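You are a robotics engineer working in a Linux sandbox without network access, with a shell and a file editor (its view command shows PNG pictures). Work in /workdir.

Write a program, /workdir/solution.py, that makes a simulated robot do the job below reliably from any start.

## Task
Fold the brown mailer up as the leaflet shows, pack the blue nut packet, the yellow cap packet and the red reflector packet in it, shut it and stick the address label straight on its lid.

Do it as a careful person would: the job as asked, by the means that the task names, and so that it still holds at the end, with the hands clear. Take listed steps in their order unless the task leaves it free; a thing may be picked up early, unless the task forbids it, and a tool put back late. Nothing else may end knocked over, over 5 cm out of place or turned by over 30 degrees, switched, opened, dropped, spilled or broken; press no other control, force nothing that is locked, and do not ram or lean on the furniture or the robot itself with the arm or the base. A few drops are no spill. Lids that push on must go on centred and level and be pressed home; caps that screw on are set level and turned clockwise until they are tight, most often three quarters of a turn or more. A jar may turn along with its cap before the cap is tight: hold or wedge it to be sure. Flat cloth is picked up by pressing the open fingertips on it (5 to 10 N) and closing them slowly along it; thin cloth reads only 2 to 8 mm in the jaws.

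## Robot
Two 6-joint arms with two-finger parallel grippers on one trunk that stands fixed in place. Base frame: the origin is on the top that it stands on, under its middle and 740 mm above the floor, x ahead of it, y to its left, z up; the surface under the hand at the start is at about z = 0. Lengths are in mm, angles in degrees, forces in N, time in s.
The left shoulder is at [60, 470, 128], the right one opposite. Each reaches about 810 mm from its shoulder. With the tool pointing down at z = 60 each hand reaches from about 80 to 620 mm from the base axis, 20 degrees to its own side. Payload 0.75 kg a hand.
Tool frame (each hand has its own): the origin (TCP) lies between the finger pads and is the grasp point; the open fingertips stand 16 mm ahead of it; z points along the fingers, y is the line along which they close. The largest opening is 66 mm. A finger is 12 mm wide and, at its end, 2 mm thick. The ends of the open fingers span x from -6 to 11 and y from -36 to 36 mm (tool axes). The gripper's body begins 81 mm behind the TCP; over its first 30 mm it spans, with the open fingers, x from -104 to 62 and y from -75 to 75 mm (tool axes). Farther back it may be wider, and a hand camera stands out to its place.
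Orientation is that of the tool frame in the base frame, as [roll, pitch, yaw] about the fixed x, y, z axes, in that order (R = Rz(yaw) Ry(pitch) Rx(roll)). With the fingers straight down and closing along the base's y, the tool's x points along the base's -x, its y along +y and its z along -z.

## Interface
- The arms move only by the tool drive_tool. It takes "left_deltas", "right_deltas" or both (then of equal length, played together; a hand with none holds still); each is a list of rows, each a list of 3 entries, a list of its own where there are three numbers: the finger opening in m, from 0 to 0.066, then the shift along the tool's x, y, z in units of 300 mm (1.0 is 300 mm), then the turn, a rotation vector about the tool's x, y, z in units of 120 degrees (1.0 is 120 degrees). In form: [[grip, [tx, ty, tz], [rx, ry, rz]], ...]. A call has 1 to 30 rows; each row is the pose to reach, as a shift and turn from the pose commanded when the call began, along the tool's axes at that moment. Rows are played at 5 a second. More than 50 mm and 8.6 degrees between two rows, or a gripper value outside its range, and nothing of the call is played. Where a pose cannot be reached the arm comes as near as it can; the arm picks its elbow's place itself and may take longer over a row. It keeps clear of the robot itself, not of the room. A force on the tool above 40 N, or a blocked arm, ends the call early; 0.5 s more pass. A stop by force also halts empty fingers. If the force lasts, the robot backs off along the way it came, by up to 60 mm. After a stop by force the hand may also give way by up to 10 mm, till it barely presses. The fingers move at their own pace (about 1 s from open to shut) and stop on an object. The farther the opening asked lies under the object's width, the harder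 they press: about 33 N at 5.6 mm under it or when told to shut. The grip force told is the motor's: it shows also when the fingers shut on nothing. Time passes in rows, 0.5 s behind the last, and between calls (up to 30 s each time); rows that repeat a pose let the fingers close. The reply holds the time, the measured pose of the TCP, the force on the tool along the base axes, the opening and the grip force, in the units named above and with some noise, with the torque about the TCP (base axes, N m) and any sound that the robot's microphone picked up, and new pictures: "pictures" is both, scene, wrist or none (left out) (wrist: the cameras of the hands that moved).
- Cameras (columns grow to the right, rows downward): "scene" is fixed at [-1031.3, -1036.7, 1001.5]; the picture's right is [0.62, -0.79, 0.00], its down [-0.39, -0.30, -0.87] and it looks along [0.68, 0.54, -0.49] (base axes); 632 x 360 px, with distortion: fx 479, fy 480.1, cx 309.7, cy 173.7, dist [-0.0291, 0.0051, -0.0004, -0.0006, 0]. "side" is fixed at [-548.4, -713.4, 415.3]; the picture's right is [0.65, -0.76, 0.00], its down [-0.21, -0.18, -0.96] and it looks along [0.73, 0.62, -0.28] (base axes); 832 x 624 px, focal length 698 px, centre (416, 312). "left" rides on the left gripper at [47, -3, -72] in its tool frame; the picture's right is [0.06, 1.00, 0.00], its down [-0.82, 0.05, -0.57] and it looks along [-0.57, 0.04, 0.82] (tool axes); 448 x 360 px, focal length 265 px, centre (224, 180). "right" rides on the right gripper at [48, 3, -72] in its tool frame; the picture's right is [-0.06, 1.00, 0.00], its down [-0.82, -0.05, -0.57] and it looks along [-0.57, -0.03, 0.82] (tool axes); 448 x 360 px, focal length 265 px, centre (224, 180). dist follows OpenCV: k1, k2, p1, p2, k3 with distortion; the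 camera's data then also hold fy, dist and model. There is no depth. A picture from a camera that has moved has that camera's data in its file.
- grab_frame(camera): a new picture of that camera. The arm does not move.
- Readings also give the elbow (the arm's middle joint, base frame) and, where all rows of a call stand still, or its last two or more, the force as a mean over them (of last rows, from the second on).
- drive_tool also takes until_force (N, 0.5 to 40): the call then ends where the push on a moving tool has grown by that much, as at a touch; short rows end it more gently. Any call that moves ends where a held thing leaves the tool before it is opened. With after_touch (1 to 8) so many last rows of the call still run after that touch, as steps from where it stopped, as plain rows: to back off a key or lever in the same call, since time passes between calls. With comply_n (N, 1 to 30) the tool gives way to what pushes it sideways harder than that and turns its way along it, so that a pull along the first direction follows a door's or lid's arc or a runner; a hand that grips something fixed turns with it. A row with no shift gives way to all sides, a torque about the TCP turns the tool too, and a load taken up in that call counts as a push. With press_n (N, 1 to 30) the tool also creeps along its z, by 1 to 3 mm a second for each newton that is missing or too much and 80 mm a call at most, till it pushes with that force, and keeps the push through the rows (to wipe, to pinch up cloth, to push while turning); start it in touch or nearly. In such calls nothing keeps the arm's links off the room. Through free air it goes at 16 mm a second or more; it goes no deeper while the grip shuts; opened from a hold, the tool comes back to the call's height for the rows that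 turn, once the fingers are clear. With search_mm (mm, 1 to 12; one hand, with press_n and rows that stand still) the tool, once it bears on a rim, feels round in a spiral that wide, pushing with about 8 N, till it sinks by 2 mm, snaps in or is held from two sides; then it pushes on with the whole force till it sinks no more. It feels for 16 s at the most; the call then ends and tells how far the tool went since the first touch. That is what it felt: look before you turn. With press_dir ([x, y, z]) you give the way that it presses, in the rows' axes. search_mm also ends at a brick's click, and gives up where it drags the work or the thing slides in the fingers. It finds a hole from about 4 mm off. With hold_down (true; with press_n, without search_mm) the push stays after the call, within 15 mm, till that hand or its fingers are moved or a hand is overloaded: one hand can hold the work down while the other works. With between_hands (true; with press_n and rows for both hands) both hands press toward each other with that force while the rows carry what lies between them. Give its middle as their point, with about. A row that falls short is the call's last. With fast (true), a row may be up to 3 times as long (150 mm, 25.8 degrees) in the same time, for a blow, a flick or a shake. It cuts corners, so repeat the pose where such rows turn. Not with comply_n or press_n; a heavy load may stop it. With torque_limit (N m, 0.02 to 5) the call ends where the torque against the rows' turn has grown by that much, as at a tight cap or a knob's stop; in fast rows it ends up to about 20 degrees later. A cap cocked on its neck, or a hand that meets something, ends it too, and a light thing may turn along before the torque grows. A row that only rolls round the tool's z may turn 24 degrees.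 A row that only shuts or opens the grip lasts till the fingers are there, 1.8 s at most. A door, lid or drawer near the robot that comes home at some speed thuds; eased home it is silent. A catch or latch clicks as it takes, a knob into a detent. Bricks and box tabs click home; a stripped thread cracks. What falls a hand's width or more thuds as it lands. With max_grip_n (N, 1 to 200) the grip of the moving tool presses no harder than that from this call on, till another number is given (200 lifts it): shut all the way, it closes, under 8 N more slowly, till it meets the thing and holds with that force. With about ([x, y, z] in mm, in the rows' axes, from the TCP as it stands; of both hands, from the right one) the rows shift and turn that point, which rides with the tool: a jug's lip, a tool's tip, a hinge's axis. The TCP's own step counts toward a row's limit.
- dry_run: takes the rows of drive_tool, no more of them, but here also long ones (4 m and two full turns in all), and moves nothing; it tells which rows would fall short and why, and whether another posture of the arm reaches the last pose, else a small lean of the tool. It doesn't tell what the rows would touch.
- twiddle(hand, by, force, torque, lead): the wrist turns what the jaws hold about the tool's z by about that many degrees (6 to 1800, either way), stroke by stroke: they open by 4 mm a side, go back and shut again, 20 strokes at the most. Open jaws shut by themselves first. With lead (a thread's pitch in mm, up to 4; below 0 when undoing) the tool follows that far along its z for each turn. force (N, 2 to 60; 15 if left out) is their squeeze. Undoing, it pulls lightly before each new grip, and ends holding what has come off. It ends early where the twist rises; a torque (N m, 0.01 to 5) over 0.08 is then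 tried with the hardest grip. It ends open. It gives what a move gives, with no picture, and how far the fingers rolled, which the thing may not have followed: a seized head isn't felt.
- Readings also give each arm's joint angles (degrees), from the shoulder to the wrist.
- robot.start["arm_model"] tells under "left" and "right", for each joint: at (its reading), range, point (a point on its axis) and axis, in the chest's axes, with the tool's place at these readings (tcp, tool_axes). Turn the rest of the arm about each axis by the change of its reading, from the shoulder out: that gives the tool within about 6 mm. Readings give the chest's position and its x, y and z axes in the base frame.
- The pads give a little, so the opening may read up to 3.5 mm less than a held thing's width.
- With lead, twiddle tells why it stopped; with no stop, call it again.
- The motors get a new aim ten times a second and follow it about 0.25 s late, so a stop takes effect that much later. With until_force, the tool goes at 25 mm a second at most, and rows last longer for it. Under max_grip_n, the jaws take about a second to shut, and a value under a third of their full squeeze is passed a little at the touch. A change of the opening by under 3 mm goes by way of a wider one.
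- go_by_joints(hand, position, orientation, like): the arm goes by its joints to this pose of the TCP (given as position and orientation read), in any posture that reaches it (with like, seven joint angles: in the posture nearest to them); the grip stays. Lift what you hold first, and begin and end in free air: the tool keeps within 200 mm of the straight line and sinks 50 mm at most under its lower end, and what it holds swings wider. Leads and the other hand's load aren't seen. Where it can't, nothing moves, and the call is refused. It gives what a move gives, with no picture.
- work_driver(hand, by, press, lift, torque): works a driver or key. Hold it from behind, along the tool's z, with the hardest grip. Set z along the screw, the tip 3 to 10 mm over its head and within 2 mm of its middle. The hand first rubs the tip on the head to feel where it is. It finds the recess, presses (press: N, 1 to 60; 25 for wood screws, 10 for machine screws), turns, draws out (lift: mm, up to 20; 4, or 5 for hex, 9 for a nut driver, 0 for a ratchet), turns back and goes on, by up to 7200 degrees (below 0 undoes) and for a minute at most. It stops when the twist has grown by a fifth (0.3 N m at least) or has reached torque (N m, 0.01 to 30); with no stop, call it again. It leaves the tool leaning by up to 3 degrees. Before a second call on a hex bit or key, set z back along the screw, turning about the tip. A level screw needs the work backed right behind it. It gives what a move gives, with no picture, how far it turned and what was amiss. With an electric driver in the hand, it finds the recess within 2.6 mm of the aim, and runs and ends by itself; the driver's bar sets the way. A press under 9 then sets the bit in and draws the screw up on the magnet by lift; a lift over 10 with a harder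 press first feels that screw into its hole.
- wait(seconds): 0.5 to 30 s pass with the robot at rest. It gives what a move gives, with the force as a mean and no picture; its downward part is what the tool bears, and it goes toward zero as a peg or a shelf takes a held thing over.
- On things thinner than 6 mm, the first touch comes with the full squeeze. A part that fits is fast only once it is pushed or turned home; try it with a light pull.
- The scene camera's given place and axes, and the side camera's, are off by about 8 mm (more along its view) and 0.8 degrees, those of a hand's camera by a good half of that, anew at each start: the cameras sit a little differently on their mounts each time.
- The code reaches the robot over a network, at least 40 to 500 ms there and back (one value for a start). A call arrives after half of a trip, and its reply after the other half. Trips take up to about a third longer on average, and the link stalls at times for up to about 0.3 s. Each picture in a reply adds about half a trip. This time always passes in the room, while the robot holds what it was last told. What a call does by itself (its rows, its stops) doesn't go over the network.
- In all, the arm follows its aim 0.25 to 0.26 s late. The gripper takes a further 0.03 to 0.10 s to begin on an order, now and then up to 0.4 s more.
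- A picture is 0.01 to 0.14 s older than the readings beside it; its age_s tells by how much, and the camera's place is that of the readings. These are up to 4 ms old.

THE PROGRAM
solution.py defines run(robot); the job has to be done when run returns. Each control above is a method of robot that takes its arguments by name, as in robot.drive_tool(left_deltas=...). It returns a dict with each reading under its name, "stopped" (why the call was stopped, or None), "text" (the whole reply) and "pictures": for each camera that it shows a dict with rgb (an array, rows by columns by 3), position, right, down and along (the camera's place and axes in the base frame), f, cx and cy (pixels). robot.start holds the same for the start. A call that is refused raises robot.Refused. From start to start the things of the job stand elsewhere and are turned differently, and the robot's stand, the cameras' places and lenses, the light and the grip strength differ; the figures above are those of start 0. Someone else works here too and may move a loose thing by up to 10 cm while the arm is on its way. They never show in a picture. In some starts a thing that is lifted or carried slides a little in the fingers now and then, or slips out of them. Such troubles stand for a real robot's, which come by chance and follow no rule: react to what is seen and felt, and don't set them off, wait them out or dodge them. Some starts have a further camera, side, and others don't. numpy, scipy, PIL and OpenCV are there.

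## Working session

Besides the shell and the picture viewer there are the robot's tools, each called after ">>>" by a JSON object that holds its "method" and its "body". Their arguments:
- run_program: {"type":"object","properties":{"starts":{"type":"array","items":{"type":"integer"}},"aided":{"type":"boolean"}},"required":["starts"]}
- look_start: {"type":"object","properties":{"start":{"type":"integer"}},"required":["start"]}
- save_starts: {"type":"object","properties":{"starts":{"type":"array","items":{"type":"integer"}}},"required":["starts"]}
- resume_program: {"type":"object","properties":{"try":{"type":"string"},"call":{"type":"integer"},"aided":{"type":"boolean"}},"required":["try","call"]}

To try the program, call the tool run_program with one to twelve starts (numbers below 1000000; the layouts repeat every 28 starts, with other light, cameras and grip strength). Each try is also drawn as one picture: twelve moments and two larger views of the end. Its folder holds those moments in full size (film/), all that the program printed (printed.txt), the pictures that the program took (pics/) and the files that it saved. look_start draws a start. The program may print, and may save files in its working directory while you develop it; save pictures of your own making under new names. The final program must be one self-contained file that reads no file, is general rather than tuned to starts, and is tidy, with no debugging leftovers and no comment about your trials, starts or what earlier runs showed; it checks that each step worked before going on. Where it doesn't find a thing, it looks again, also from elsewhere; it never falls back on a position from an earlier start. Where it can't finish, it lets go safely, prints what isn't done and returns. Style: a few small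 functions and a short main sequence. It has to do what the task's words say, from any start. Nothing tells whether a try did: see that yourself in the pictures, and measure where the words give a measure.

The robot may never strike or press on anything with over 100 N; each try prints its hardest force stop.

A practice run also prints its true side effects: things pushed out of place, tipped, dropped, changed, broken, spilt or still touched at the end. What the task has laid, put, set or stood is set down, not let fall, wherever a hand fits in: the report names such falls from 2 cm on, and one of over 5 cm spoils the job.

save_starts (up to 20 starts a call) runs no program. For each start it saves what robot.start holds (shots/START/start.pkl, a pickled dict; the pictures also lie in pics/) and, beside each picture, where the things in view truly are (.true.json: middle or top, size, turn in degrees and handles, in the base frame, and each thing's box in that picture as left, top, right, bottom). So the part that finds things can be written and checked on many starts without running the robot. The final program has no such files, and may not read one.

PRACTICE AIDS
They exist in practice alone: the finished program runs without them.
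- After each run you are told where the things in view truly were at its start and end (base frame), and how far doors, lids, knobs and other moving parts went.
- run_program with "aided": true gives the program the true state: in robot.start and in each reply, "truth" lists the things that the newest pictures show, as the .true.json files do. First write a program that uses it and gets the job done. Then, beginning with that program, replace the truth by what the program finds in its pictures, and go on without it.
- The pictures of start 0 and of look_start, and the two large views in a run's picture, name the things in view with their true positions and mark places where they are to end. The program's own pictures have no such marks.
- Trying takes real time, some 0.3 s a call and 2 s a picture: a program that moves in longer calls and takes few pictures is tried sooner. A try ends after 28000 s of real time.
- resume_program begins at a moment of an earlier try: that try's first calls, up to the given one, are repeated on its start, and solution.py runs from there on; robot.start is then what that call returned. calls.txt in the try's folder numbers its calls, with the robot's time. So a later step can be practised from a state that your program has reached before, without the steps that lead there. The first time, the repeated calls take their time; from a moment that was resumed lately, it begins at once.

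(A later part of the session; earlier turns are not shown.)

>>> {"method": "run_program", "body": {"starts": [11,18,12,3,9,20], "aided": true}}

```text
start 11: the program ran to its end; ended at 485 s after 239 calls; force stops 0; side effects: none; picture: runs/051_start11/film.png
truly, at the start (base frame, mm): brown mailer middle [103.0, 177.0, 2.0], turned -128.0 degrees; blue nut packet middle [49.0, -169.0, 20.0], turned -7.0 degrees; brown mailer inside top [106.0, 174.0, 3.0], turned -128.0 degrees; yellow cap packet middle [47.0, -249.0, 20.0], turned -3.0 degrees; red reflector packet middle [145.0, -217.0, 20.0], turned -93.0 degrees; address label middle [243.0, -226.0, 87.0], turned -95.0 degrees; yellow cloth middle [376.0, 582.0, 18.0], its own corners [[260.0, 544.0, 1.0], [351.0, 577.0, 1.0], [494.0, 676.0, 1.0], [387.0, 536.0, 55.0]], 21% lying open; label feeder middle [286.0, -229.0, 49.0], turned -95.0 degrees; brown mailer left inner wall middle [222.0, 328.0, 2.0], turned to 0.0 degrees (shut 90.0, open 0.0); brown mailer left wall top middle [202.0, 303.0, 2.0], turned to 0.0 degrees (shut 90.0, open 0.0); brown mailer left outer wall middle [182.0, 277.0, 2.0], turned to -0.0 degrees (shut 90.0, open 0.0); brown mailer left back ear middle [244.0, 218.0, 2.0], turned to 0.0 degrees (shut 90.0, open 0.0); spares board middle [175.0, -220.0, 6.0], turned -95.0 degrees; mailer leaflet middle [507.0, 129.0, 133.0], turned -99.0 degrees; brown mailer left front ear middle [110.0, 323.0, 2.0], turned to -0.0 degrees (shut 90.0, open 0.0); brown mailer left lid wing middle [305.0, 156.0, 2.0], turned to 0.0 degrees (shut 90.0, open 0.0)
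truly, at the end (base frame, mm): brown mailer middle [213.0, 189.0, 2.0], turned -91.0 degrees; blue nut packet middle [49.0, -169.0, 20.0], turned -7.0 degrees; brown mailer inside top [217.0, 189.0, 3.0], turned -91.0 degrees; yellow cap packet middle [47.0, -249.0, 20.0], turned -3.0 degrees; red reflector packet middle [145.0, -217.0, 20.0], turned -93.0 degrees; address label middle [243.0, -226.0, 87.0], turned -95.0 degrees; brown mailer left lid wing middle [319.0, 296.0, 105.0], turned to 0.5 degrees (shut 90.0, open 0.0); brown mailer right lid wing middle [317.0, 79.0, 105.0], turned to 0.8 degrees (shut 90.0, open 0.0); brown mailer tuck flap middle [344.0, 188.0, 180.0], turned to 18.9 degrees (shut 90.0, open 0.0); brown mailer lid middle [318.0, 188.0, 105.0], turned to -0.3 degrees (shut 90.0, open 0.0); brown mailer right back ear middle [258.0, 92.0, 38.0], turned to 86.0 degrees (shut 90.0, open 0.0); brown mailer left back ear middle [287.0, 307.0, 25.0], turned to -11.6 degrees (shut 90.0, open 0.0); brown mailer right front ear middle [144.0, 70.0, 27.0], turned to 0.1 degrees (shut 90.0, open 0.0); brown mailer left front ear middle [147.0, 309.0, 28.0], turned to 0.2 degrees (shut 90.0, open 0.0); brown mailer right inner wall middle [211.0, -4.0, 2.0], turned to 1.0 degrees (shut 90.0, open 0.0); brown mailer right wall top middle [211.0, 28.0, 2.0], turned to -0.8 degrees (shut 90.0, open 0.0)
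truly, parts that move: brown mailer left inner wall turns from 90 (shut) to 0 (open) degrees: 0 at the start, 0 to 0.5 on the way, 0.2 at the end; brown mailer left wall top turns from 90 (shut) to 0 (open) degrees: 0 at the start, 0 to 0.5 on the way, 0.2 at the end; brown mailer left outer wall turns from 90 (shut) to 0 (open) degrees: -0 at the start, -1.1 to 0.3 on the way, 0.2 at the end; brown mailer left back ear turns from 90 (shut) to 0 (open) degrees: 0 at the start, -16.1 to 0.3 on the way, -11.6 at the end; brown mailer left front ear turns from 90 (shut) to 0 (open) degrees: -0 at the start, -0 to 1.3 on the way, 0.2 at the end; brown mailer left lid wing turns from 90 (shut) to 0 (open) degrees: 0 at the start, 0 to 0.6 on the way, 0.5 at the end; brown mailer front wall turns from 90 (shut) to 0 (open) degrees: 0 at the start, 0 to 129.4 on the way, 66.9 at the end; brown mailer back wall turns from 90 (shut) to 0 (open) degrees: -0 at the start, -0 to 82.7 on the way, 64.9 at the end
VAR (95, 30)
STOP 118 front_wall:1009 stopped in row 2 (left hand): the held thing left the tool; the commanded pose is now the measured one
front wall: stopped in row 2 (left hand): the held thing left the tool; the commanded pose is now the measured one
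203 LOOK inspect:844<slide<ears r BAD 223/0.80 223/0.80 224/0.80 2.5s err=[6.0 3.0 0.0] back=73(67) Lbackear=0(-13)
206 LOOK inspect:844<slide<ears r BAD 204/0.76 195/0.75 208/0.77 2.6s err=[6.0 3.0 0.0] back=73(67) Lbackear=0(-13)
right ears: the right hand falls short of [119.  33.  65.]
right ears: the right hand falls short of [119.  32.  64.]
FAILED right ears
done 2 ['back wall'] cpu 23

start 18: the program ran to its end; ended at 356 s after 151 calls; force stops 0; side effects: spares box right inner is still touched; picture: runs/051_start18/film.png
truly, at the start (base frame, mm): brown mailer middle [95.0, 166.0, 2.0], turned -77.0 degrees; blue nut packet middle [6.0, -112.0, 20.0], turned -3.0 degrees; brown mailer inside top [99.0, 167.0, 3.0], turned -77.0 degrees; yellow cap packet middle [9.0, -192.0, 20.0], turned 1.0 degrees; red reflector packet middle [105.0, -155.0, 20.0], turned -89.0 degrees; address label middle [202.0, -157.0, 87.0], turned -91.0 degrees; brown mailer right lid wing middle [287.0, 100.0, 2.0], turned to 0.0 degrees (shut 90.0, open 0.0); mailer leaflet middle [530.0, 142.0, 133.0], turned -108.0 degrees; brown mailer right back ear middle [205.0, 69.0, 2.0], turned to 0.0 degrees (shut 90.0, open 0.0); label feeder middle [245.0, -158.0, 49.0], turned -91.0 degrees; brown mailer tuck flap middle [340.0, 224.0, 2.0], turned to -0.0 degrees (shut 90.0, open 0.0); brown mailer lid middle [261.0, 205.0, 2.0], turned to -0.0 degrees (shut 90.0, open 0.0); brown mailer back wall middle [179.0, 186.0, 2.0], turned to -0.0 degrees (shut 90.0, open 0.0); brown mailer right wall top middle [132.0, 10.0, 2.0], turned to 0.0 degrees (shut 90.0, open 0.0); brown mailer right outer wall middle [124.0, 42.0, 2.0], turned to -0.0 degrees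 (shut 90.0, open 0.0); brown mailer right inner wall middle [139.0, -22.0, 2.0], turned to 0.0 degrees (shut 90.0, open 0.0)
truly, at the end (base frame, mm): brown mailer middle [55.0, 215.0, 26.0], turned -83.0 degrees; blue nut packet middle [6.0, -112.0, 20.0], turned -3.0 degrees; brown mailer inside top [59.0, 216.0, 27.0], turned -83.0 degrees; yellow cap packet middle [9.0, -192.0, 20.0], turned 1.0 degrees; red reflector packet middle [105.0, -155.0, 20.0], turned -89.0 degrees; address label middle [202.0, -157.0, 87.0], turned -91.0 degrees; brown mailer right inner wall middle [80.0, 25.0, 45.0], turned to 0.1 degrees (shut 90.0, open 0.0); brown mailer right wall top middle [76.0, 56.0, 41.0], turned to 0.1 degrees (shut 90.0, open 0.0); brown mailer right front ear middle [7.0, 91.0, 69.0], turned to 0.1 degrees (shut 90.0, open 0.0); brown mailer right outer wall middle [72.0, 89.0, 38.0], turned to 1.4 degrees (shut 90.0, open 0.0); brown mailer right back ear middle [154.0, 107.0, 29.0], turned to 0.6 degrees (shut 90.0, open 0.0); brown mailer left back ear middle [123.0, 344.0, 8.0], turned to 0.3 degrees (shut 90.0, open 0.0); brown mailer left lid wing middle [210.0, 344.0, 5.0], turned to 1.0 degrees (shut 90.0, open 0.0); brown mailer right lid wing middle [239.0, 129.0, 23.0], turned to 0.2 degrees (shut 90.0, open 0.0); brown mailer back wall middle [140.0, 226.0, 18.0], turned to 1.8 degrees (shut 90.0, open 0.0); brown mailer lid middle [224.0, 236.0, 14.0], turned to 1.8 degrees (shut 90.0, open 0.0)
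truly, parts that move: brown mailer right lid wing turns from 90 (shut) to 0 (open) degrees: 0 at the start, 0 to 0.6 on the way, 0.2 at the end; brown mailer right back ear turns from 90 (shut) to 0 (open) degrees: 0 at the start, 0 to 0.6 on the way, 0.6 at the end; brown mailer tuck flap turns from 90 (shut) to 0 (open) degrees: -0 at the start, -0 to 0.6 on the way, 0.6 at the end; brown mailer lid turns from 90 (shut) to 0 (open) degrees: -0 at the start, -0 to 1.8 on the way, 1.8 at the end; brown mailer back wall turns from 90 (shut) to 0 (open) degrees: -0 at the start, -0 to 3.6 on the way, 1.8 at the end; brown mailer right wall top turns from 90 (shut) to 0 (open) degrees: 0 at the start, 0 to 0.1 on the way, 0.1 at the end; brown mailer right outer wall turns from 90 (shut) to 0 (open) degrees: -0 at the start, -0.1 to 1.4 on the way, 1.4 at the end; brown mailer right inner wall turns from 90 (shut) to 0 (open) degrees: 0 at the start, 0 to 0.1 on the way, 0.1 at the end
VAR (102, 24)
STOP 83 lever:935<prise<front_wall stopped in row 5 (left hand): the held thing left the tool; the commanded pose is now the measured one
141 LOOK inspect:844 lr BAD 117/0.22 210/0.33 195/0.31 3.6s err=[-8.0 -4.0 -2.0] front=84(68)
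146 LOOK inspect:844 lr BAD 177/0.35 174/0.29 122/0.24 3.4s err=[-8.0 -4.0 -2.0] front=84(68)
151 LOOK inspect:844 lr BAD 194/0.32 263/0.42 315/0.49 3.5s err=[-8.0 -4.0 -2.0] front=84(68)
GAVE UP front wall the mailer is not where or as it should be
done 0 [] cpu 21

start 12: the program ran to its end; ended at 750 s after 318 calls; force stops 0; side effects: none; picture: runs/051_start12/film.png
truly, at the start (base frame, mm): brown mailer middle [78.0, 215.0, 2.0], turned -111.0 degrees; blue nut packet middle [22.0, -144.0, 20.0], turned -2.0 degrees; brown mailer inside top [82.0, 214.0, 3.0], turned -111.0 degrees; yellow cap packet middle [28.0, -224.0, 20.0], turned 2.0 degrees; red reflector packet middle [122.0, -183.0, 20.0], turned -88.0 degrees; address label middle [220.0, -182.0, 87.0], turned -90.0 degrees; brown mailer tuck flap middle [312.0, 124.0, 2.0], turned to -0.0 degrees (shut 90.0, open 0.0); label feeder middle [263.0, -182.0, 49.0], turned -90.0 degrees; mailer leaflet middle [501.0, 186.0, 133.0], turned -75.0 degrees; brown mailer lid middle [237.0, 153.0, 2.0], turned to -0.0 degrees (shut 90.0, open 0.0); brown mailer left lid wing middle [277.0, 254.0, 2.0], turned to 0.0 degrees (shut 90.0, open 0.0); brown mailer right lid wing middle [198.0, 52.0, 2.0], turned to 0.0 degrees (shut 90.0, open 0.0); brown mailer back wall middle [158.0, 184.0, 2.0], turned to -0.0 degrees (shut 90.0, open 0.0); brown mailer left back ear middle [200.0, 296.0, 2.0], turned to 0.0 degrees (shut 90.0, open 0.0); brown mailer right back ear middle [113.0, 73.0, 2.0], turned to 0.0 degrees (shut 90.0, open 0.0); spares board middle [152.0, -183.0, 6.0], turned -90.0 degrees
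truly, at the end (base frame, mm): brown mailer middle [218.0, 231.0, 2.0], turned -98.0 degrees; blue nut packet middle [22.0, -144.0, 20.0], turned -2.0 degrees; brown mailer inside top [222.0, 230.0, 3.0], turned -98.0 degrees; yellow cap packet middle [28.0, -224.0, 20.0], turned 2.0 degrees; red reflector packet middle [122.0, -183.0, 20.0], turned -88.0 degrees; address label middle [220.0, -182.0, 87.0], turned -90.0 degrees; brown mailer tuck flap middle [356.0, 212.0, 176.0], turned to 20.2 degrees (shut 90.0, open 0.0); brown mailer left lid wing middle [343.0, 324.0, 102.0], turned to 1.4 degrees (shut 90.0, open 0.0); brown mailer lid middle [329.0, 216.0, 101.0], turned to 3.6 degrees (shut 90.0, open 0.0); brown mailer right lid wing middle [315.0, 108.0, 102.0], turned to -0.9 degrees (shut 90.0, open 0.0); brown mailer right inner wall middle [199.0, 88.0, 49.0], turned to 63.7 degrees (shut 90.0, open 0.0); brown mailer left front ear middle [174.0, 357.0, 29.0], turned to 0.6 degrees (shut 90.0, open 0.0); brown mailer left back ear middle [304.0, 340.0, 26.0], turned to 0.8 degrees (shut 90.0, open 0.0); brown mailer right wall top middle [198.0, 75.0, 21.0], turned to 40.3 degrees (shut 90.0, open 0.0); brown mailer left outer wall middle [235.0, 358.0, 2.0], turned to 0.4 degrees (shut 90.0, open 0.0); brown mailer front wall middle [158.0, 239.0, 30.0], turned to 81.5 degrees (shut 90.0, open 0.0)
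truly, parts that move: brown mailer tuck flap turns from 90 (shut) to 0 (open) degrees: -0 at the start, -0 to 47.6 on the way, 20.2 at the end; brown mailer lid turns from 90 (shut) to 0 (open) degrees: -0 at the start, -0.1 to 18.4 on the way, 3.6 at the end; brown mailer left lid wing turns from 90 (shut) to 0 (open) degrees: 0 at the start, -7.5 to 1.4 on the way, 1.4 at the end; brown mailer right lid wing turns from 90 (shut) to 0 (open) degrees: 0 at the start, -5.3 to 0.3 on the way, -0.9 at the end; brown mailer back wall turns from 90 (shut) to 0 (open) degrees: -0 at the start, -0 to 92.4 on the way, 59.5 at the end; brown mailer left back ear turns from 90 (shut) to 0 (open) degrees: 0 at the start, -2.1 to 5.8 on the way, 0.8 at the end; brown mailer right back ear turns from 90 (shut) to 0 (open) degrees: 0 at the start, -5.8 to 161.1 on the way, 80 at the end; brown mailer left wall top turns from 90 (shut) to 0 (open) degrees: 0 at the start, -0.8 to 0.7 on the way, -0.8 at the end
VAR (102, 30)
158 LOOK approach:853<pinch<grab_front lr BAD 243/0.73 238/0.80 223/0.62 4.1s err=[2.6 1.5 0.2] front=87(83) Rfrontear=0(-8)
163 LOOK approach:853<pinch<grab_front lr BAD 332/0.77 236/0.77 186/0.61 4.3s err=[2.0 1.3 0.2] front=87(83) Rfrontear=0(-8)
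FAILED right wall
done 3 ['right ears'] cpu 31

start 3: the program ran to its end; ended at 450 s after 170 calls; force stops 0; side effects: none; picture: runs/051_start3/film.png
truly, at the start (base frame, mm): brown mailer middle [120.0, 162.0, 2.0], turned -72.0 degrees; blue nut packet middle [72.0, -148.0, 20.0], turned -20.0 degrees; brown mailer inside top [124.0, 163.0, 3.0], turned -72.0 degrees; yellow cap packet middle [52.0, -226.0, 20.0], turned -16.0 degrees; red reflector packet middle [155.0, -217.0, 20.0], turned -106.0 degrees; address label middle [248.0, -247.0, 87.0], turned -108.0 degrees; brown mailer right back ear middle [238.0, 74.0, 2.0], turned to 0.0 degrees (shut 90.0, open 0.0); brown mailer right inner wall middle [180.0, -22.0, 2.0], turned to 0.0 degrees (shut 90.0, open 0.0); brown mailer right lid wing middle [317.0, 112.0, 2.0], turned to 0.0 degrees (shut 90.0, open 0.0); brown mailer right wall top middle [170.0, 9.0, 2.0], turned to 0.0 degrees (shut 90.0, open 0.0); brown mailer right outer wall middle [160.0, 40.0, 2.0], turned to -0.0 degrees (shut 90.0, open 0.0); label feeder middle [289.0, -261.0, 49.0], turned -108.0 degrees; brown mailer back wall middle [202.0, 189.0, 2.0], turned to -0.0 degrees (shut 90.0, open 0.0); brown mailer lid middle [283.0, 215.0, 2.0], turned to -0.0 degrees (shut 90.0, open 0.0); brown mailer right front ear middle [77.0, 22.0, 2.0], turned to -0.0 degrees (shut 90.0, open 0.0); spares board middle [183.0, -226.0, 6.0], turned -108.0 degrees
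truly, at the end (base frame, mm): brown mailer middle [41.0, 210.0, 2.0], turned -84.0 degrees; blue nut packet middle [72.0, -148.0, 20.0], turned -20.0 degrees; brown mailer inside top [45.0, 211.0, 3.0], turned -84.0 degrees; yellow cap packet middle [52.0, -226.0, 20.0], turned -16.0 degrees; red reflector packet middle [155.0, -217.0, 20.0], turned -106.0 degrees; address label middle [248.0, -247.0, 87.0], turned -108.0 degrees; brown mailer tuck flap middle [140.0, 221.0, 190.0], turned to 19.8 degrees (shut 90.0, open 0.0); brown mailer right lid wing middle [141.0, 112.0, 112.0], turned to 0.4 degrees (shut 90.0, open 0.0); brown mailer left lid wing middle [118.0, 328.0, 112.0], turned to 0.3 degrees (shut 90.0, open 0.0); brown mailer lid middle [129.0, 220.0, 111.0], turned to 4.9 degrees (shut 90.0, open 0.0); brown mailer right back ear middle [120.0, 98.0, 28.0], turned to -1.2 degrees (shut 90.0, open 0.0); brown mailer left back ear middle [94.0, 336.0, 28.0], turned to -1.2 degrees (shut 90.0, open 0.0); brown mailer right inner wall middle [62.0, 18.0, 2.0], turned to 1.0 degrees (shut 90.0, open 0.0); brown mailer back wall middle [107.0, 217.0, 30.0], turned to 71.3 degrees (shut 90.0, open 0.0); brown mailer right wall top middle [59.0, 50.0, 2.0], turned to -0.9 degrees (shut 90.0, open 0.0); brown mailer right outer wall middle [55.0, 83.0, 2.0], turned to -0.1 degrees (shut 90.0, open 0.0)
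truly, parts that move: brown mailer right back ear turns from 90 (shut) to 0 (open) degrees: 0 at the start, -4.8 to 0.4 on the way, -1.2 at the end; brown mailer right inner wall turns from 90 (shut) to 0 (open) degrees: 0 at the start, 0 to 3.1 on the way, 1 at the end; brown mailer right lid wing turns from 90 (shut) to 0 (open) degrees: 0 at the start, 0 to 0.4 on the way, 0.4 at the end; brown mailer right wall top turns from 90 (shut) to 0 (open) degrees: 0 at the start, -1 to 2 on the way, -0.9 at the end; brown mailer right outer wall turns from 90 (shut) to 0 (open) degrees: -0 at the start, -4.5 to 0.1 on the way, -0.1 at the end; brown mailer back wall turns from 90 (shut) to 0 (open) degrees: -0 at the start, -0 to 90.4 on the way, 71.3 at the end; brown mailer lid turns from 90 (shut) to 0 (open) degrees: -0 at the start, -0.1 to 17.6 on the way, 4.9 at the end; brown mailer right front ear turns from 90 (shut) to 0 (open) degrees: -0 at the start, -26.8 to 0.2 on the way, -9.5 at the end
VAR (102, 28)
125 LOOK approach:853<pinch<grab_front lr BAD 204/0.68 178/0.76 184/0.76 4.1s err=[0.0 -0.1 0.5] lid=1(5) Lfrontear=0(-10) Rfrontear=0(-10)
130 LOOK approach:853<pinch<grab_front lr BAD 185/0.67 166/0.72 186/0.67 4.2s err=[-0.4 -0.0 0.6] front=87(83) lid=1(5) Lfrontear=0(-10) Rfrontear=0(-10)
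135 LOOK approach:853<pinch<grab_front lr BAD 181/0.69 169/0.72 198/0.71 3.8s err=[-0.3 -0.2 0.6] front=86(83) lid=1(5) Lfrontear=0(-10) Rfrontear=0(-10)
140 LOOK approach:853<pinch<grab_front lr BAD 179/0.72 176/0.74 190/0.70 4.0s err=[-0.4 -0.3 0.5] front=86(83) back=75(71) lid=0(5) Lfrontear=0(-10) Rfrontear=0(-10)
right ears: the mailer does not stay in place
146 LOOK approach:853<pinch<grab_front lr BAD 178/0.72 175/0.74 181/0.76 4.6s err=[-0.6 -0.1 0.6] front=86(83) back=75(71) lid=-1(5) Lfrontear=0(-10) Rfrontear=0(-10)
151 LOOK approach:853<pinch<grab_front lr BAD 203/0.66 189/0.67 164/0.71 4.5s err=[-0.2 0.0 0.5] front=86(83) back=76(71) lid=-1(5) Lfrontear=0(-10) Rfrontear=0(-10)
156 LOOK approach:853<pinch<grab_front lr BAD 177/0.72 176/0.72 173/0.74 4.7s err=[0.9 -0.1 0.5] back=76(71) lid=-2(5) Lfrontear=0(-10) Rfrontear=0(-10)
161 LOOK approach:853<pinch<grab_front lr BAD 178/0.62 148/0.65 178/0.65 4.2s err=[0.6 -14.4 0.6] front=86(83) back=76(71) lid=-3(5) Lfrontear=0(-10) Rfrontear=0(-10)
right ears: the mailer does not stay in place
165 LOOK inspect:844 lr BAD 281/0.78 278/0.79 279/0.79 4.3s err=[0.1 -0.3 0.5] front=86(83) back=77(71) lid=-3(5) Lfrontear=0(-10) Rfrontear=0(-10)
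FAILED right ears
done 2 ['back wall'] cpu 63

start 9: the program ran to its end; ended at 402 s after 173 calls; force stops 0; side effects: none; picture: runs/051_start9/film.png
truly, at the start (base frame, mm): brown mailer middle [65.0, 182.0, 2.0], turned -64.0 degrees; blue nut packet middle [53.0, -115.0, 20.0], turned -3.0 degrees; brown mailer inside top [69.0, 183.0, 3.0], turned -64.0 degrees; yellow cap packet middle [56.0, -195.0, 20.0], turned 1.0 degrees; red reflector packet middle [152.0, -158.0, 20.0], turned -89.0 degrees; address label middle [250.0, -160.0, 87.0], turned -91.0 degrees; label feeder middle [293.0, -162.0, 49.0], turned -91.0 degrees; brown mailer right lid wing middle [267.0, 158.0, 2.0], turned to 0.0 degrees (shut 90.0, open 0.0); brown mailer right back ear middle [194.0, 110.0, 2.0], turned to 0.0 degrees (shut 90.0, open 0.0); spares board middle [182.0, -159.0, 6.0], turned -91.0 degrees; brown mailer right inner wall middle [149.0, 7.0, 2.0], turned to 0.0 degrees (shut 90.0, open 0.0); brown mailer right wall top middle [135.0, 37.0, 2.0], turned to 0.0 degrees (shut 90.0, open 0.0); brown mailer right outer wall middle [121.0, 66.0, 2.0], turned to -0.0 degrees (shut 90.0, open 0.0); brown mailer lid middle [219.0, 255.0, 2.0], turned to -0.0 degrees (shut 90.0, open 0.0); mailer leaflet middle [531.0, 179.0, 133.0], turned -77.0 degrees; brown mailer back wall middle [143.0, 219.0, 2.0], turned to -0.0 degrees (shut 90.0, open 0.0)
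truly, at the end (base frame, mm): brown mailer middle [214.0, 198.0, 2.0], turned -89.0 degrees; blue nut packet middle [53.0, -115.0, 20.0], turned -3.0 degrees; brown mailer inside top [218.0, 198.0, 3.0], turned -89.0 degrees; yellow cap packet middle [56.0, -195.0, 20.0], turned 1.0 degrees; red reflector packet middle [152.0, -158.0, 20.0], turned -89.0 degrees; address label middle [250.0, -160.0, 87.0], turned -91.0 degrees; brown mailer left lid wing middle [317.0, 308.0, 106.0], turned to 0.1 degrees (shut 90.0, open 0.0); brown mailer tuck flap middle [344.0, 199.0, 181.0], turned to 17.3 degrees (shut 90.0, open 0.0); brown mailer right lid wing middle [318.0, 90.0, 106.0], turned to 0.9 degrees (shut 90.0, open 0.0); brown mailer lid middle [317.0, 199.0, 105.0], turned to -1.7 degrees (shut 90.0, open 0.0); brown mailer left back ear middle [286.0, 318.0, 25.0], turned to -13.1 degrees (shut 90.0, open 0.0); brown mailer right back ear middle [260.0, 103.0, 37.0], turned to 87.7 degrees (shut 90.0, open 0.0); brown mailer left front ear middle [145.0, 317.0, 28.0], turned to 0.0 degrees (shut 90.0, open 0.0); brown mailer right front ear middle [147.0, 78.0, 27.0], turned to 0.0 degrees (shut 90.0, open 0.0); brown mailer left outer wall middle [213.0, 326.0, 2.0], turned to 0.1 degrees (shut 90.0, open 0.0); brown mailer left wall top middle [212.0, 359.0, 2.0], turned to 0.4 degrees (shut 90.0, open 0.0)
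truly, parts that move: brown mailer right lid wing turns from 90 (shut) to 0 (open) degrees: 0 at the start, 0 to 1 on the way, 0.9 at the end; brown mailer right back ear turns from 90 (shut) to 0 (open) degrees: 0 at the start, -2.5 to 162.3 on the way, 87.7 at the end; brown mailer right inner wall turns from 90 (shut) to 0 (open) degrees: 0 at the start, 0 to 4.8 on the way, 1.1 at the end; brown mailer right wall top turns from 90 (shut) to 0 (open) degrees: 0 at the start, -1 to 3.3 on the way, -0.8 at the end; brown mailer right outer wall turns from 90 (shut) to 0 (open) degrees: -0 at the start, -8.5 to 2.3 on the way, 0.3 at the end; brown mailer lid turns from 90 (shut) to 0 (open) degrees: -0 at the start, -12.6 to 23.3 on the way, -1.7 at the end; brown mailer back wall turns from 90 (shut) to 0 (open) degrees: -0 at the start, -0 to 85.1 on the way, 66.6 at the end; brown mailer left lid wing turns from 90 (shut) to 0 (open) degrees: 0 at the start, 0 to 0.2 on the way, 0.1 at the end
VAR (102, 28)
STOP 79 lever:935<prise<front_wall stopped in row 7 (left hand): the held thing left the tool; the commanded pose is now the measured one
right ears: the right hand falls short of [124.  55.  27.]
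right ears: the right hand falls short of [125.  57.  27.]
FAILED right ears
done 2 ['back wall'] cpu 13

start 20: the program ran to its end; ended at 399 s after 190 calls; force stops 0; side effects: none; picture: runs/051_start20/film.png
truly, at the start (base frame, mm): brown mailer middle [44.0, 206.0, 2.0], turned -78.0 degrees; blue nut packet middle [41.0, -117.0, 20.0], turned -13.0 degrees; brown mailer inside top [47.0, 207.0, 3.0], turned -78.0 degrees; yellow cap packet middle [32.0, -197.0, 20.0], turned -9.0 degrees; red reflector packet middle [132.0, -175.0, 20.0], turned -99.0 degrees; address label middle [229.0, -193.0, 87.0], turned -101.0 degrees; mailer leaflet middle [510.0, 157.0, 133.0], turned -91.0 degrees; label feeder middle [271.0, -201.0, 49.0], turned -101.0 degrees; brown mailer right lid wing middle [234.0, 135.0, 2.0], turned to 0.0 degrees (shut 90.0, open 0.0); brown mailer tuck flap middle [289.0, 258.0, 2.0], turned to -0.0 degrees (shut 90.0, open 0.0); brown mailer right back ear middle [151.0, 107.0, 2.0], turned to 0.0 degrees (shut 90.0, open 0.0); brown mailer lid middle [210.0, 242.0, 2.0], turned to -0.0 degrees (shut 90.0, open 0.0); spares board middle [162.0, -181.0, 6.0], turned -101.0 degrees; brown mailer back wall middle [128.0, 224.0, 2.0], turned to -0.0 degrees (shut 90.0, open 0.0); brown mailer right wall top middle [77.0, 49.0, 2.0], turned to 0.0 degrees (shut 90.0, open 0.0); brown mailer right inner wall middle [83.0, 17.0, 2.0], turned to 0.0 degrees (shut 90.0, open 0.0)
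truly, at the end (base frame, mm): brown mailer middle [218.0, 194.0, 2.0], turned -90.0 degrees; blue nut packet middle [41.0, -117.0, 20.0], turned -13.0 degrees; brown mailer inside top [222.0, 194.0, 3.0], turned -90.0 degrees; yellow cap packet middle [32.0, -197.0, 20.0], turned -9.0 degrees; red reflector packet middle [132.0, -175.0, 20.0], turned -99.0 degrees; address label middle [229.0, -193.0, 87.0], turned -101.0 degrees; brown mailer left lid wing middle [319.0, 302.0, 107.0], turned to 0.1 degrees (shut 90.0, open 0.0); brown mailer tuck flap middle [342.0, 193.0, 183.0], turned to 20.0 degrees (shut 90.0, open 0.0); brown mailer right lid wing middle [319.0, 85.0, 107.0], turned to 0.6 degrees (shut 90.0, open 0.0); brown mailer lid middle [319.0, 193.0, 106.0], turned to -1.1 degrees (shut 90.0, open 0.0); brown mailer left back ear middle [290.0, 313.0, 25.0], turned to -13.0 degrees (shut 90.0, open 0.0); brown mailer right back ear middle [262.0, 97.0, 37.0], turned to 86.5 degrees (shut 90.0, open 0.0); brown mailer left front ear middle [150.0, 313.0, 28.0], turned to 0.0 degrees (shut 90.0, open 0.0); brown mailer right front ear middle [150.0, 74.0, 28.0], turned to 0.0 degrees (shut 90.0, open 0.0); brown mailer left wall top middle [218.0, 354.0, 2.0], turned to 0.0 degrees (shut 90.0, open 0.0); brown mailer left outer wall middle [218.0, 322.0, 2.0], turned to 0.2 degrees (shut 90.0, open 0.0)
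truly, parts that move: brown mailer right lid wing turns from 90 (shut) to 0 (open) degrees: 0 at the start, 0 to 0.7 on the way, 0.6 at the end; brown mailer tuck flap turns from 90 (shut) to 0 (open) degrees: -0 at the start, -0 to 48.2 on the way, 20 at the end; brown mailer right back ear turns from 90 (shut) to 0 (open) degrees: 0 at the start, -6.3 to 164.6 on the way, 86.5 at the end; brown mailer lid turns from 90 (shut) to 0 (open) degrees: -0 at the start, -8.4 to 15.2 on the way, -1.1 at the end; brown mailer back wall turns from 90 (shut) to 0 (open) degrees: -0 at the start, -0 to 89.9 on the way, 67.5 at the end; brown mailer right wall top turns from 90 (shut) to 0 (open) degrees: 0 at the start, -0.9 to 2.8 on the way, -0.5 at the end; brown mailer right inner wall turns from 90 (shut) to 0 (open) degrees: 0 at the start, 0 to 4.1 on the way, 0.8 at the end; brown mailer left lid wing turns from 90 (shut) to 0 (open) degrees: 0 at the start, 0 to 0.1 on the way, 0.1 at the end
VAR (102, 28)
STOP 72 lever:935<prise<front_wall stopped in row 7 (left hand): the held thing left the tool; the commanded pose is now the measured one
right ears: the right hand falls short of [125.  54.  28.]
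right ears: the right hand falls short of [125.  58.  27.]
FAILED right ears
done 2 ['back wall'] cpu 14
```

```bash
cd /workdir; for s in 12 3 9 20 18; do echo "--- $s"; sed -n '/^cal/,/^== back/p' runs/051_start$s/log.txt | grep "FOLLOW\|drag:\|front_wall:\|release\|pinch:" | grep -v "LOOK" | cut -c1-170; done
```

```text
--- 12
35 FOLLOW follow:1598<spot<locate blu True [21.5 -139.6 26.9 -3.2 -0.0] err=[-0.5 4.4 -1.1 -1.2] tilt 0
37 FOLLOW follow:1598<spot<locate add True [220.0 -182.9 90.2 0.6 -0.0] err=[0.0 -0.9 3.2 0.6] tilt 0
45 drag:983<front_wall t=110 box=[80 223 -6]t0 L[47 66 3] e[-2 5 0] F[5 -1 19] g=0.0 R[162 -67 3] e[-7 3 -0] F[-7 -11 13] g=0.0 
57 drag:983<front_wall t=134 box=[80 221 -5]t0 L[51 64 3] e[1 3 0] F[4 8 22] g=0.0 R[161 -69 3] e[-6 2 -0] F[-7 -12 16] g=0.0 
69 drag:983<front_wall t=159 box=[80 219 -4]t0 L[52 64 3] e[1 1 0] F[6 9 22] g=0.0 R[158 -71 3] e[-9 1 -0] F[-6 -11 14] g=0.0 
84 drag:983<front_wall t=186 box=[80 220 -3]t0 L[53 62 3] e[0 2 0] F[5 -6 19] g=0.0 R[158 -74 3] e[-7 1 -0] F[-6 -9 14] g=0.0 
107 pinch:867<front_wall t=231 box=[84 220 -3]t0 L[-91 47 26] e[1 0 -2] F[-2 -1 -2] g=43.9 
108 pinch:868<front_wall t=233 box=[87 219 -3]t1 L[-93 48 26] e[1 0 -2] F[-2 -2 1] g=2.9 front=29
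109 front_wall:1005 t=238 box=[91 217 -2]t0 L[-28 47 37] e[4 -3 1] F[2 -1 6] g=2.6 front=128 Lfrontear=-21
110 front_wall:1006 t=240 box=[102 215 -3]t0 L[-29 51 22] e[4 0 -3] F[-2 0 7] g=10.7 front=134 Lfrontear=-9
111 front_wall:1009 t=241 box=[102 215 -3]t0 L[-27 51 20] e[5 0 -4] F[-5 2 12] g=12.2 front=139 Rfrontear=-3
112 front_wall:1009 t=242 box=[102 215 -3]t0 L[-25 51 19] e[5 0 -3] F[-4 3 15] g=12.5 front=141 Lfrontear=-11 Rfrontear=-8
113 front_wall:1009 t=243 box=[102 215 -3]t0 L[-24 51 17] e[5 0 -3] F[-6 2 15] g=13.3 front=144 Lfrontear=-17 Rfrontear=-16
114 front_wall:1009 t=244 box=[102 215 -3]t0 L[-23 51 16] e[4 0 -1] F[-3 2 21] g=13.8 Lfrontear=-20 Rfrontear=-19
115 front_wall:1009 t=245 box=[102 215 -3]t0 L[-23 51 15] e[4 0 -0] F[-2 2 26] g=14.3 front=147 Lfrontear=-23 Rfrontear=-22
116 front_wall:1011 t=249 box=[83 213 -3]t5 L[-56 52 46] e[0 -1 -1] F[0 0 -2] g=2.1 back=2 front=84 Lfrontear=12 Rfrontear=-8
117 front_wall:1013 t=251 box=[44 203 5]t5 L[-55 52 47] e[0 -1 -0] F[1 2 -1] g=2.1 Lfrontear=1
118 release:806<front_wall t=253 box=[44 203 5]t0 L[-57 53 85] e[-2 0 -2] F[-1 0 -2] g=25.0 back=0
--- 3
35 FOLLOW follow:1598<spot<locate blu True [71.2 -146.0 26.7 -20.8 -0.0] err=[-0.8 2.0 -1.3 -0.8] tilt 0
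37 FOLLOW follow:1598<spot<locate add True [246.5 -246.3 89.2 -17.7 -0.0] err=[-1.5 0.7 2.2 0.3] tilt 0
46 drag:983<front_wall t=108 box=[96 197 7]t0 L[49 76 2] e[0 1 -0] F[0 -7 11] g=0.0 R[144 -82 3] e[8 -3 0] F[6 3 10] g=0.0 
57 drag:983<front_wall t=131 box=[90 209 4]t0 L[49 68 3] e[-1 2 -0] F[1 -8 10] g=0.0 R[148 -85 3] e[3 -1 0] F[6 4 9] g=0.0 
77 pinch:867<front_wall t=171 box=[95 210 3]t0 L[-93 45 27] e[1 0 -2] F[-2 0 -2] g=43.9 
78 pinch:868<front_wall t=174 box=[99 209 3]t1 L[-96 46 27] e[2 0 -1] F[-2 -2 -1] g=2.5 front=32
79 front_wall:1005 t=178 box=[100 209 3]t0 L[-30 45 38] e[3 -1 1] F[0 1 5] g=2.5 front=128
80 front_wall:1006 t=180 box=[110 210 2]t0 L[-30 46 22] e[3 1 -4] F[-2 0 10] g=11.5 front=136
81 front_wall:1009 t=182 box=[110 210 2]t0 L[-28 47 20] e[4 1 -4] F[-6 2 16] g=12.6 front=140 Lfrontear=-5 Rfrontear=-5
82 front_wall:1009 t=182 box=[110 210 2]t0 L[-27 47 19] e[4 1 -3] F[-5 4 18] g=12.6 front=142 Lfrontear=-9 Rfrontear=-9
83 front_wall:1009 t=183 box=[110 210 2]t0 L[-26 46 18] e[3 1 -2] F[-4 4 21] g=13.0 front=144 Lfrontear=-14 Rfrontear=-14
84 front_wall:1009 t=184 box=[110 210 2]t0 L[-25 47 17] e[3 1 -1] F[-6 5 22] g=13.2 Lfrontear=-18 Rfrontear=-18
85 front_wall:1009 t=186 box=[110 210 2]t0 L[-24 46 16] e[3 1 -0] F[-7 7 24] g=12.8 front=149 Lfrontear=-27 Rfrontear=-27
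86 front_wall:1011 t=190 box=[96 208 3]t5 L[-59 47 47] e[0 0 0] F[0 2 -2] g=1.9 back=2 front=83 Lfrontear=-10 Rfrontear=-10
87 front_wall:1013 t=192 box=[49 210 5]t5 L[-59 47 47] e[1 1 0] F[1 2 -1] g=1.9 
88 release:806<front_wall t=194 box=[49 211 5]t0 L[-60 45 87] e[1 0 0] F[-1 0 -2] g=24.8 back=0
--- 9
35 FOLLOW follow:1598<spot<locate blu True [52.8 -113.9 27.2 -4.9 -0.0] err=[-0.2 1.1 -0.8 -1.9] tilt 0
37 FOLLOW follow:1598<spot<locate add True [248.3 -165.2 89.9 -1.5 -0.0] err=[-1.7 -5.2 2.9 -0.5] tilt 0
44 drag:983<front_wall t=114 box=[83 203 8]t0 L[63 66 3] e[0 0 0] F[-3 -4 10] g=0.0 R[148 -91 3] e[2 -3 -0] F[4 10 10] g=0.0 
58 drag:983<front_wall t=142 box=[84 212 4]t0 L[56 62 3] e[-1 0 0] F[-2 -8 13] g=0.0 R[154 -89 3] e[3 -2 -0] F[6 7 10] g=0.0 
83 pinch:867<front_wall t=190 box=[88 213 3]t0 L[-88 43 28] e[1 -1 -0] F[-2 -2 -1] g=43.9 
84 pinch:868<front_wall t=193 box=[92 213 3]t0 L[-91 43 27] e[1 -1 -1] F[-3 -1 0] g=2.7 front=32
85 front_wall:1005 t=198 box=[92 211 3]t0 L[-24 43 38] e[2 -2 2] F[0 3 3] g=2.4 front=129
86 front_wall:1006 t=200 box=[125 212 0]t0 L[-47 44 21] e[4 1 -5] F[-3 2 4] g=10.9 front=115
87 front_wall:1009 t=201 box=[131 213 0]t0 L[-48 44 19] e[7 1 -5] F[-2 1 4] g=9.9 
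88 front_wall:1009 t=202 box=[134 213 0]t0 L[-50 43 16] e[7 1 -6] F[-3 2 3] g=9.9 front=117
89 front_wall:1009 t=203 box=[135 213 0]t0 L[-50 43 14] e[7 1 -5] F[-3 1 2] g=9.9 
90 front_wall:1009 t=204 box=[135 213 0]t0 L[-49 43 12] e[7 0 -5] F[-2 1 4] g=9.9 front=120
91 front_wall:1009 t=205 box=[135 213 0]t0 L[-48 44 10] e[7 1 -6] F[-2 2 3] g=9.9 front=122
92 front_wall:1011 t=209 box=[88 211 4]t10 L[-52 44 49] e[0 -2 2] F[0 2 -1] g=2.4 back=3 front=77 Louter=-4
93 front_wall:1013 t=211 box=[48 220 14]t10 L[-52 43 49] e[2 -1 2] F[2 2 -1] g=3.7 Louter=-2
94 release:806<front_wall t=214 box=[56 225 13]t0 L[-66 40 87] e[-1 -2 0] F[0 0 -2] g=24.8 back=0 front=67 Louter=0
--- 20
35 FOLLOW follow:1598<spot<locate blu True [40.0 -114.4 26.9 -13.1 -0.0] err=[-1.0 2.6 -1.1 -0.1] tilt 0
37 FOLLOW follow:1598<spot<locate add True [226.9 -192.7 89.7 -10.0 -0.0] err=[-2.1 0.3 2.7 1.0] tilt 0
44 drag:983<front_wall t=104 box=[81 209 3]t0 L[59 65 3] e[1 0 -0] F[-6 3 8] g=0.0 R[166 -85 3] e[10 -4 0] F[1 7 9] g=0.0 
76 pinch:867<front_wall t=159 box=[82 209 3]t0 L[-92 45 27] e[0 -1 -1] F[-3 -2 -1] g=43.9 
77 pinch:868<front_wall t=161 box=[87 208 3]t1 L[-96 45 27] e[1 -2 -1] F[-2 -2 -1] g=2.6 front=31
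78 front_wall:1005 t=166 box=[87 208 2]t0 L[-29 44 38] e[3 -2 2] F[-1 2 4] g=2.6 front=128
79 front_wall:1006 t=168 box=[120 210 -1]t0 L[-52 44 21] e[5 2 -5] F[-2 2 3] g=9.6 front=117
80 front_wall:1009 t=169 box=[126 210 -1]t0 L[-54 44 18] e[8 1 -6] F[-2 2 2] g=9.6 
81 front_wall:1009 t=169 box=[129 210 0]t0 L[-54 45 15] e[8 1 -7] F[-2 1 3] g=9.6 
82 front_wall:1009 t=170 box=[131 210 0]t0 L[-55 45 13] e[8 2 -6] F[-2 1 3] g=9.6 
83 front_wall:1009 t=171 box=[133 210 0]t0 L[-56 45 12] e[8 1 -6] F[-2 1 3] g=9.6 
84 front_wall:1009 t=172 box=[135 210 0]t0 L[-57 46 9] e[8 2 -6] F[-2 1 2] g=9.6 
85 front_wall:1011 t=175 box=[84 209 5]t11 L[-56 46 49] e[2 -2 2] F[2 2 -2] g=2.0 back=3 front=77 Louter=-6
86 front_wall:1013 t=177 box=[55 218 13]t11 L[-56 46 48] e[5 -1 1] F[4 3 -1] g=2.6 Louter=-3
87 release:806<front_wall t=179 box=[63 225 11]t0 L[-72 40 86] e[1 -1 -1] F[0 -1 -2] g=24.8 back=0 front=65 Louter=0
97 drag:983<front_wall t=203 box=[84 212 3]t0 L[57 61 3] e[1 -2 -0] F[-5 6 12] g=0.0 R[153 -86 3] e[1 -2 0] F[1 6 11] g=0.0 
103 pinch:867<front_wall t=216 box=[84 212 3]t0 L[-74 45 42] e[1 0 -2] F[-2 -3 -1] g=44.6 
104 pinch:868<front_wall t=218 box=[88 212 3]t0 L[-77 45 42] e[2 0 -1] F[-2 -3 0] g=2.6 
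105 front_wall:1005 t=222 box=[88 212 4]t0 L[-28 45 37] e[1 0 1] F[-1 1 1] g=2.6 front=128
106 front_wall:1006 t=224 box=[122 214 1]t0 L[-51 46 20] e[5 2 -6] F[-2 2 3] g=9.6 front=117
107 front_wall:1009 t=225 box=[129 215 1]t0 L[-53 45 17] e[8 3 -7] F[-3 3 3] g=9.6 
108 front_wall:1009 t=225 box=[132 215 1]t0 L[-55 46 15] e[8 3 -7] F[-2 2 2] g=9.6 
109 front_wall:1009 t=226 box=[134 215 1]t0 L[-56 45 13] e[8 3 -7] F[-3 0 4] g=9.6 
110 front_wall:1009 t=227 box=[136 215 1]t0 L[-56 46 11] e[8 3 -6] F[-3 2 3] g=9.6 
111 front_wall:1009 t=228 box=[137 215 1]t0 L[-57 46 9] e[8 3 -6] F[-1 1 4] g=9.6 
112 front_wall:1011 t=231 box=[85 212 4]t11 L[-57 46 47] e[1 0 0] F[1 2 -2] g=2.6 back=3 front=77 Louter=-4
113 front_wall:1013 t=233 box=[53 220 13]t10 L[-56 45 47] e[3 1 -0] F[2 2 -1] g=3.6 Louter=-2
114 release:806<front_wall t=235 box=[60 225 11]t0 L[-70 40 86] e[0 0 -1] F[-1 -1 -2] g=24.8 back=0 front=67 Louter=0
--- 18
35 FOLLOW follow:1598<spot<locate blu True [1.2 -111.5 26.9 -3.8 -0.0] err=[-4.8 0.5 -1.1 -0.8] tilt 0
37 FOLLOW follow:1598<spot<locate add True [199.3 -159.1 89.0 -0.7 -0.0] err=[-2.7 -2.1 2.0 0.3] tilt 0
44 drag:983<front_wall t=114 box=[94 198 7]t0 L[50 75 3] e[-1 1 -0] F[-1 -8 12] g=0.0 R[146 -83 3] e[8 -3 -0] F[1 -6 12] g=0.0 
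56 drag:983<front_wall t=140 box=[93 203 6]t0 L[51 77 3] e[0 7 0] F[-1 -6 9] g=0.0 R[147 -85 3] e[8 -3 -0] F[6 6 11] g=0.0 
68 drag:983<front_wall t=166 box=[91 207 5]t0 L[52 74 3] e[1 7 0] F[-1 -5 8] g=0.0 R[150 -88 3] e[7 -4 -0] F[4 -2 16] g=0.0 
87 pinch:867<front_wall t=209 box=[92 208 4]t0 L[-94 41 28] e[2 -2 -0] F[-2 -2 -2] g=43.9 
88 pinch:868<front_wall t=211 box=[97 208 4]t2 L[-98 41 28] e[3 -2 -0] F[-2 -2 0] g=2.6 back=2 front=31
89 front_wall:1005 t=216 box=[95 207 4]t0 L[-32 42 37] e[2 -3 1] F[-2 2 3] g=2.5 back=0 front=128
90 front_wall:1006 t=219 box=[131 212 3]t1 L[-53 42 21] e[6 1 -5] F[-3 1 1] g=7.9 front=117
91 front_wall:1009 t=220 box=[137 213 3]t0 L[-56 41 19] e[8 1 -5] F[-2 1 3] g=10.0 front=115
92 front_wall:1009 t=221 box=[139 213 3]t0 L[-56 42 17] e[8 1 -5] F[-2 2 3] g=10.0 
93 front_wall:1009 t=222 box=[141 213 3]t0 L[-57 42 14] e[8 1 -5] F[-3 1 3] g=10.0 
94 front_wall:1009 t=223 box=[143 213 3]t0 L[-58 42 13] e[8 1 -5] F[-2 2 3] g=10.0 
95 front_wall:1009 t=224 box=[145 213 3]t0 L[-59 42 10] e[8 1 -5] F[-3 2 3] g=10.0 front=117
96 front_wall:1011 t=228 box=[90 207 4]t11 L[-59 41 47] e[0 -3 0] F[1 3 -1] g=2.3 back=4 front=77 Louter=-4
97 front_wall:1013 t=230 box=[55 220 12]t11 L[-59 42 49] e[3 -2 2] F[2 2 -1] g=3.4 Louter=-2
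98 release:806<front_wall t=233 box=[65 227 10]t0 L[-75 36 88] e[1 -1 1] F[0 -1 -2] g=25.4 back=0 front=64 Louter=0
108 drag:983<front_wall t=260 box=[82 209 4]t0 L[62 63 3] e[4 -2 0] F[0 2 -0] g=0.0 R[155 -88 2] e[1 -4 -1] F[2 8 10] g=0.0 
121 drag:983<front_wall t=287 box=[87 213 3]t0 L[51 62 3] e[-1 0 -0] F[-5 -4 11] g=0.0 R[152 -85 3] e[2 0 -0] F[-4 -4 10] g=0.0 
127 pinch:867<front_wall t=302 box=[88 214 3]t0 L[-76 44 42] e[2 1 -0] F[-2 -2 -1] g=43.6 
128 pinch:868<front_wall t=305 box=[93 214 3]t0 L[-80 45 42] e[2 1 -0] F[-1 -3 0] g=2.5 
129 front_wall:1005 t=309 box=[92 215 3]t0 L[-30 44 37] e[2 1 1] F[0 4 7] g=2.5 front=129
130 front_wall:1006 t=311 box=[126 217 -1]t0 L[-54 43 21] e[5 4 -4] F[-2 1 3] g=10.3 front=116
131 front_wall:1009 t=312 box=[132 217 -1]t0 L[-56 43 18] e[8 4 -6] F[-2 3 2] g=10.3 
132 front_wall:1009 t=313 box=[134 217 -1]t0 L[-57 44 16] e[8 4 -6] F[-3 2 4] g=10.3 
133 front_wall:1009 t=314 box=[138 217 0]t0 L[-58 44 13] e[9 4 -6] F[-2 2 3] g=10.4 
134 front_wall:1009 t=315 box=[140 217 0]t0 L[-58 44 11] e[9 3 -7] F[-2 2 3] g=10.3 
135 front_wall:1009 t=316 box=[144 217 0]t0 L[-61 44 9] e[10 3 -7] F[-3 1 3] g=10.4 
136 front_wall:1011 t=320 box=[88 214 3]t11 L[-59 44 48] e[0 1 1] F[1 2 -1] g=2.6 back=3 front=77 Louter=-4
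137 front_wall:1013 t=322 box=[54 215 7]t11 L[-60 45 47] e[4 2 0] F[1 1 -0] g=2.9 Louter=-2
138 release:806<front_wall t=325 box=[55 215 7]t8 L[-66 46 86] e[0 2 -1] F[0 0 -2] g=24.8 front=68
```

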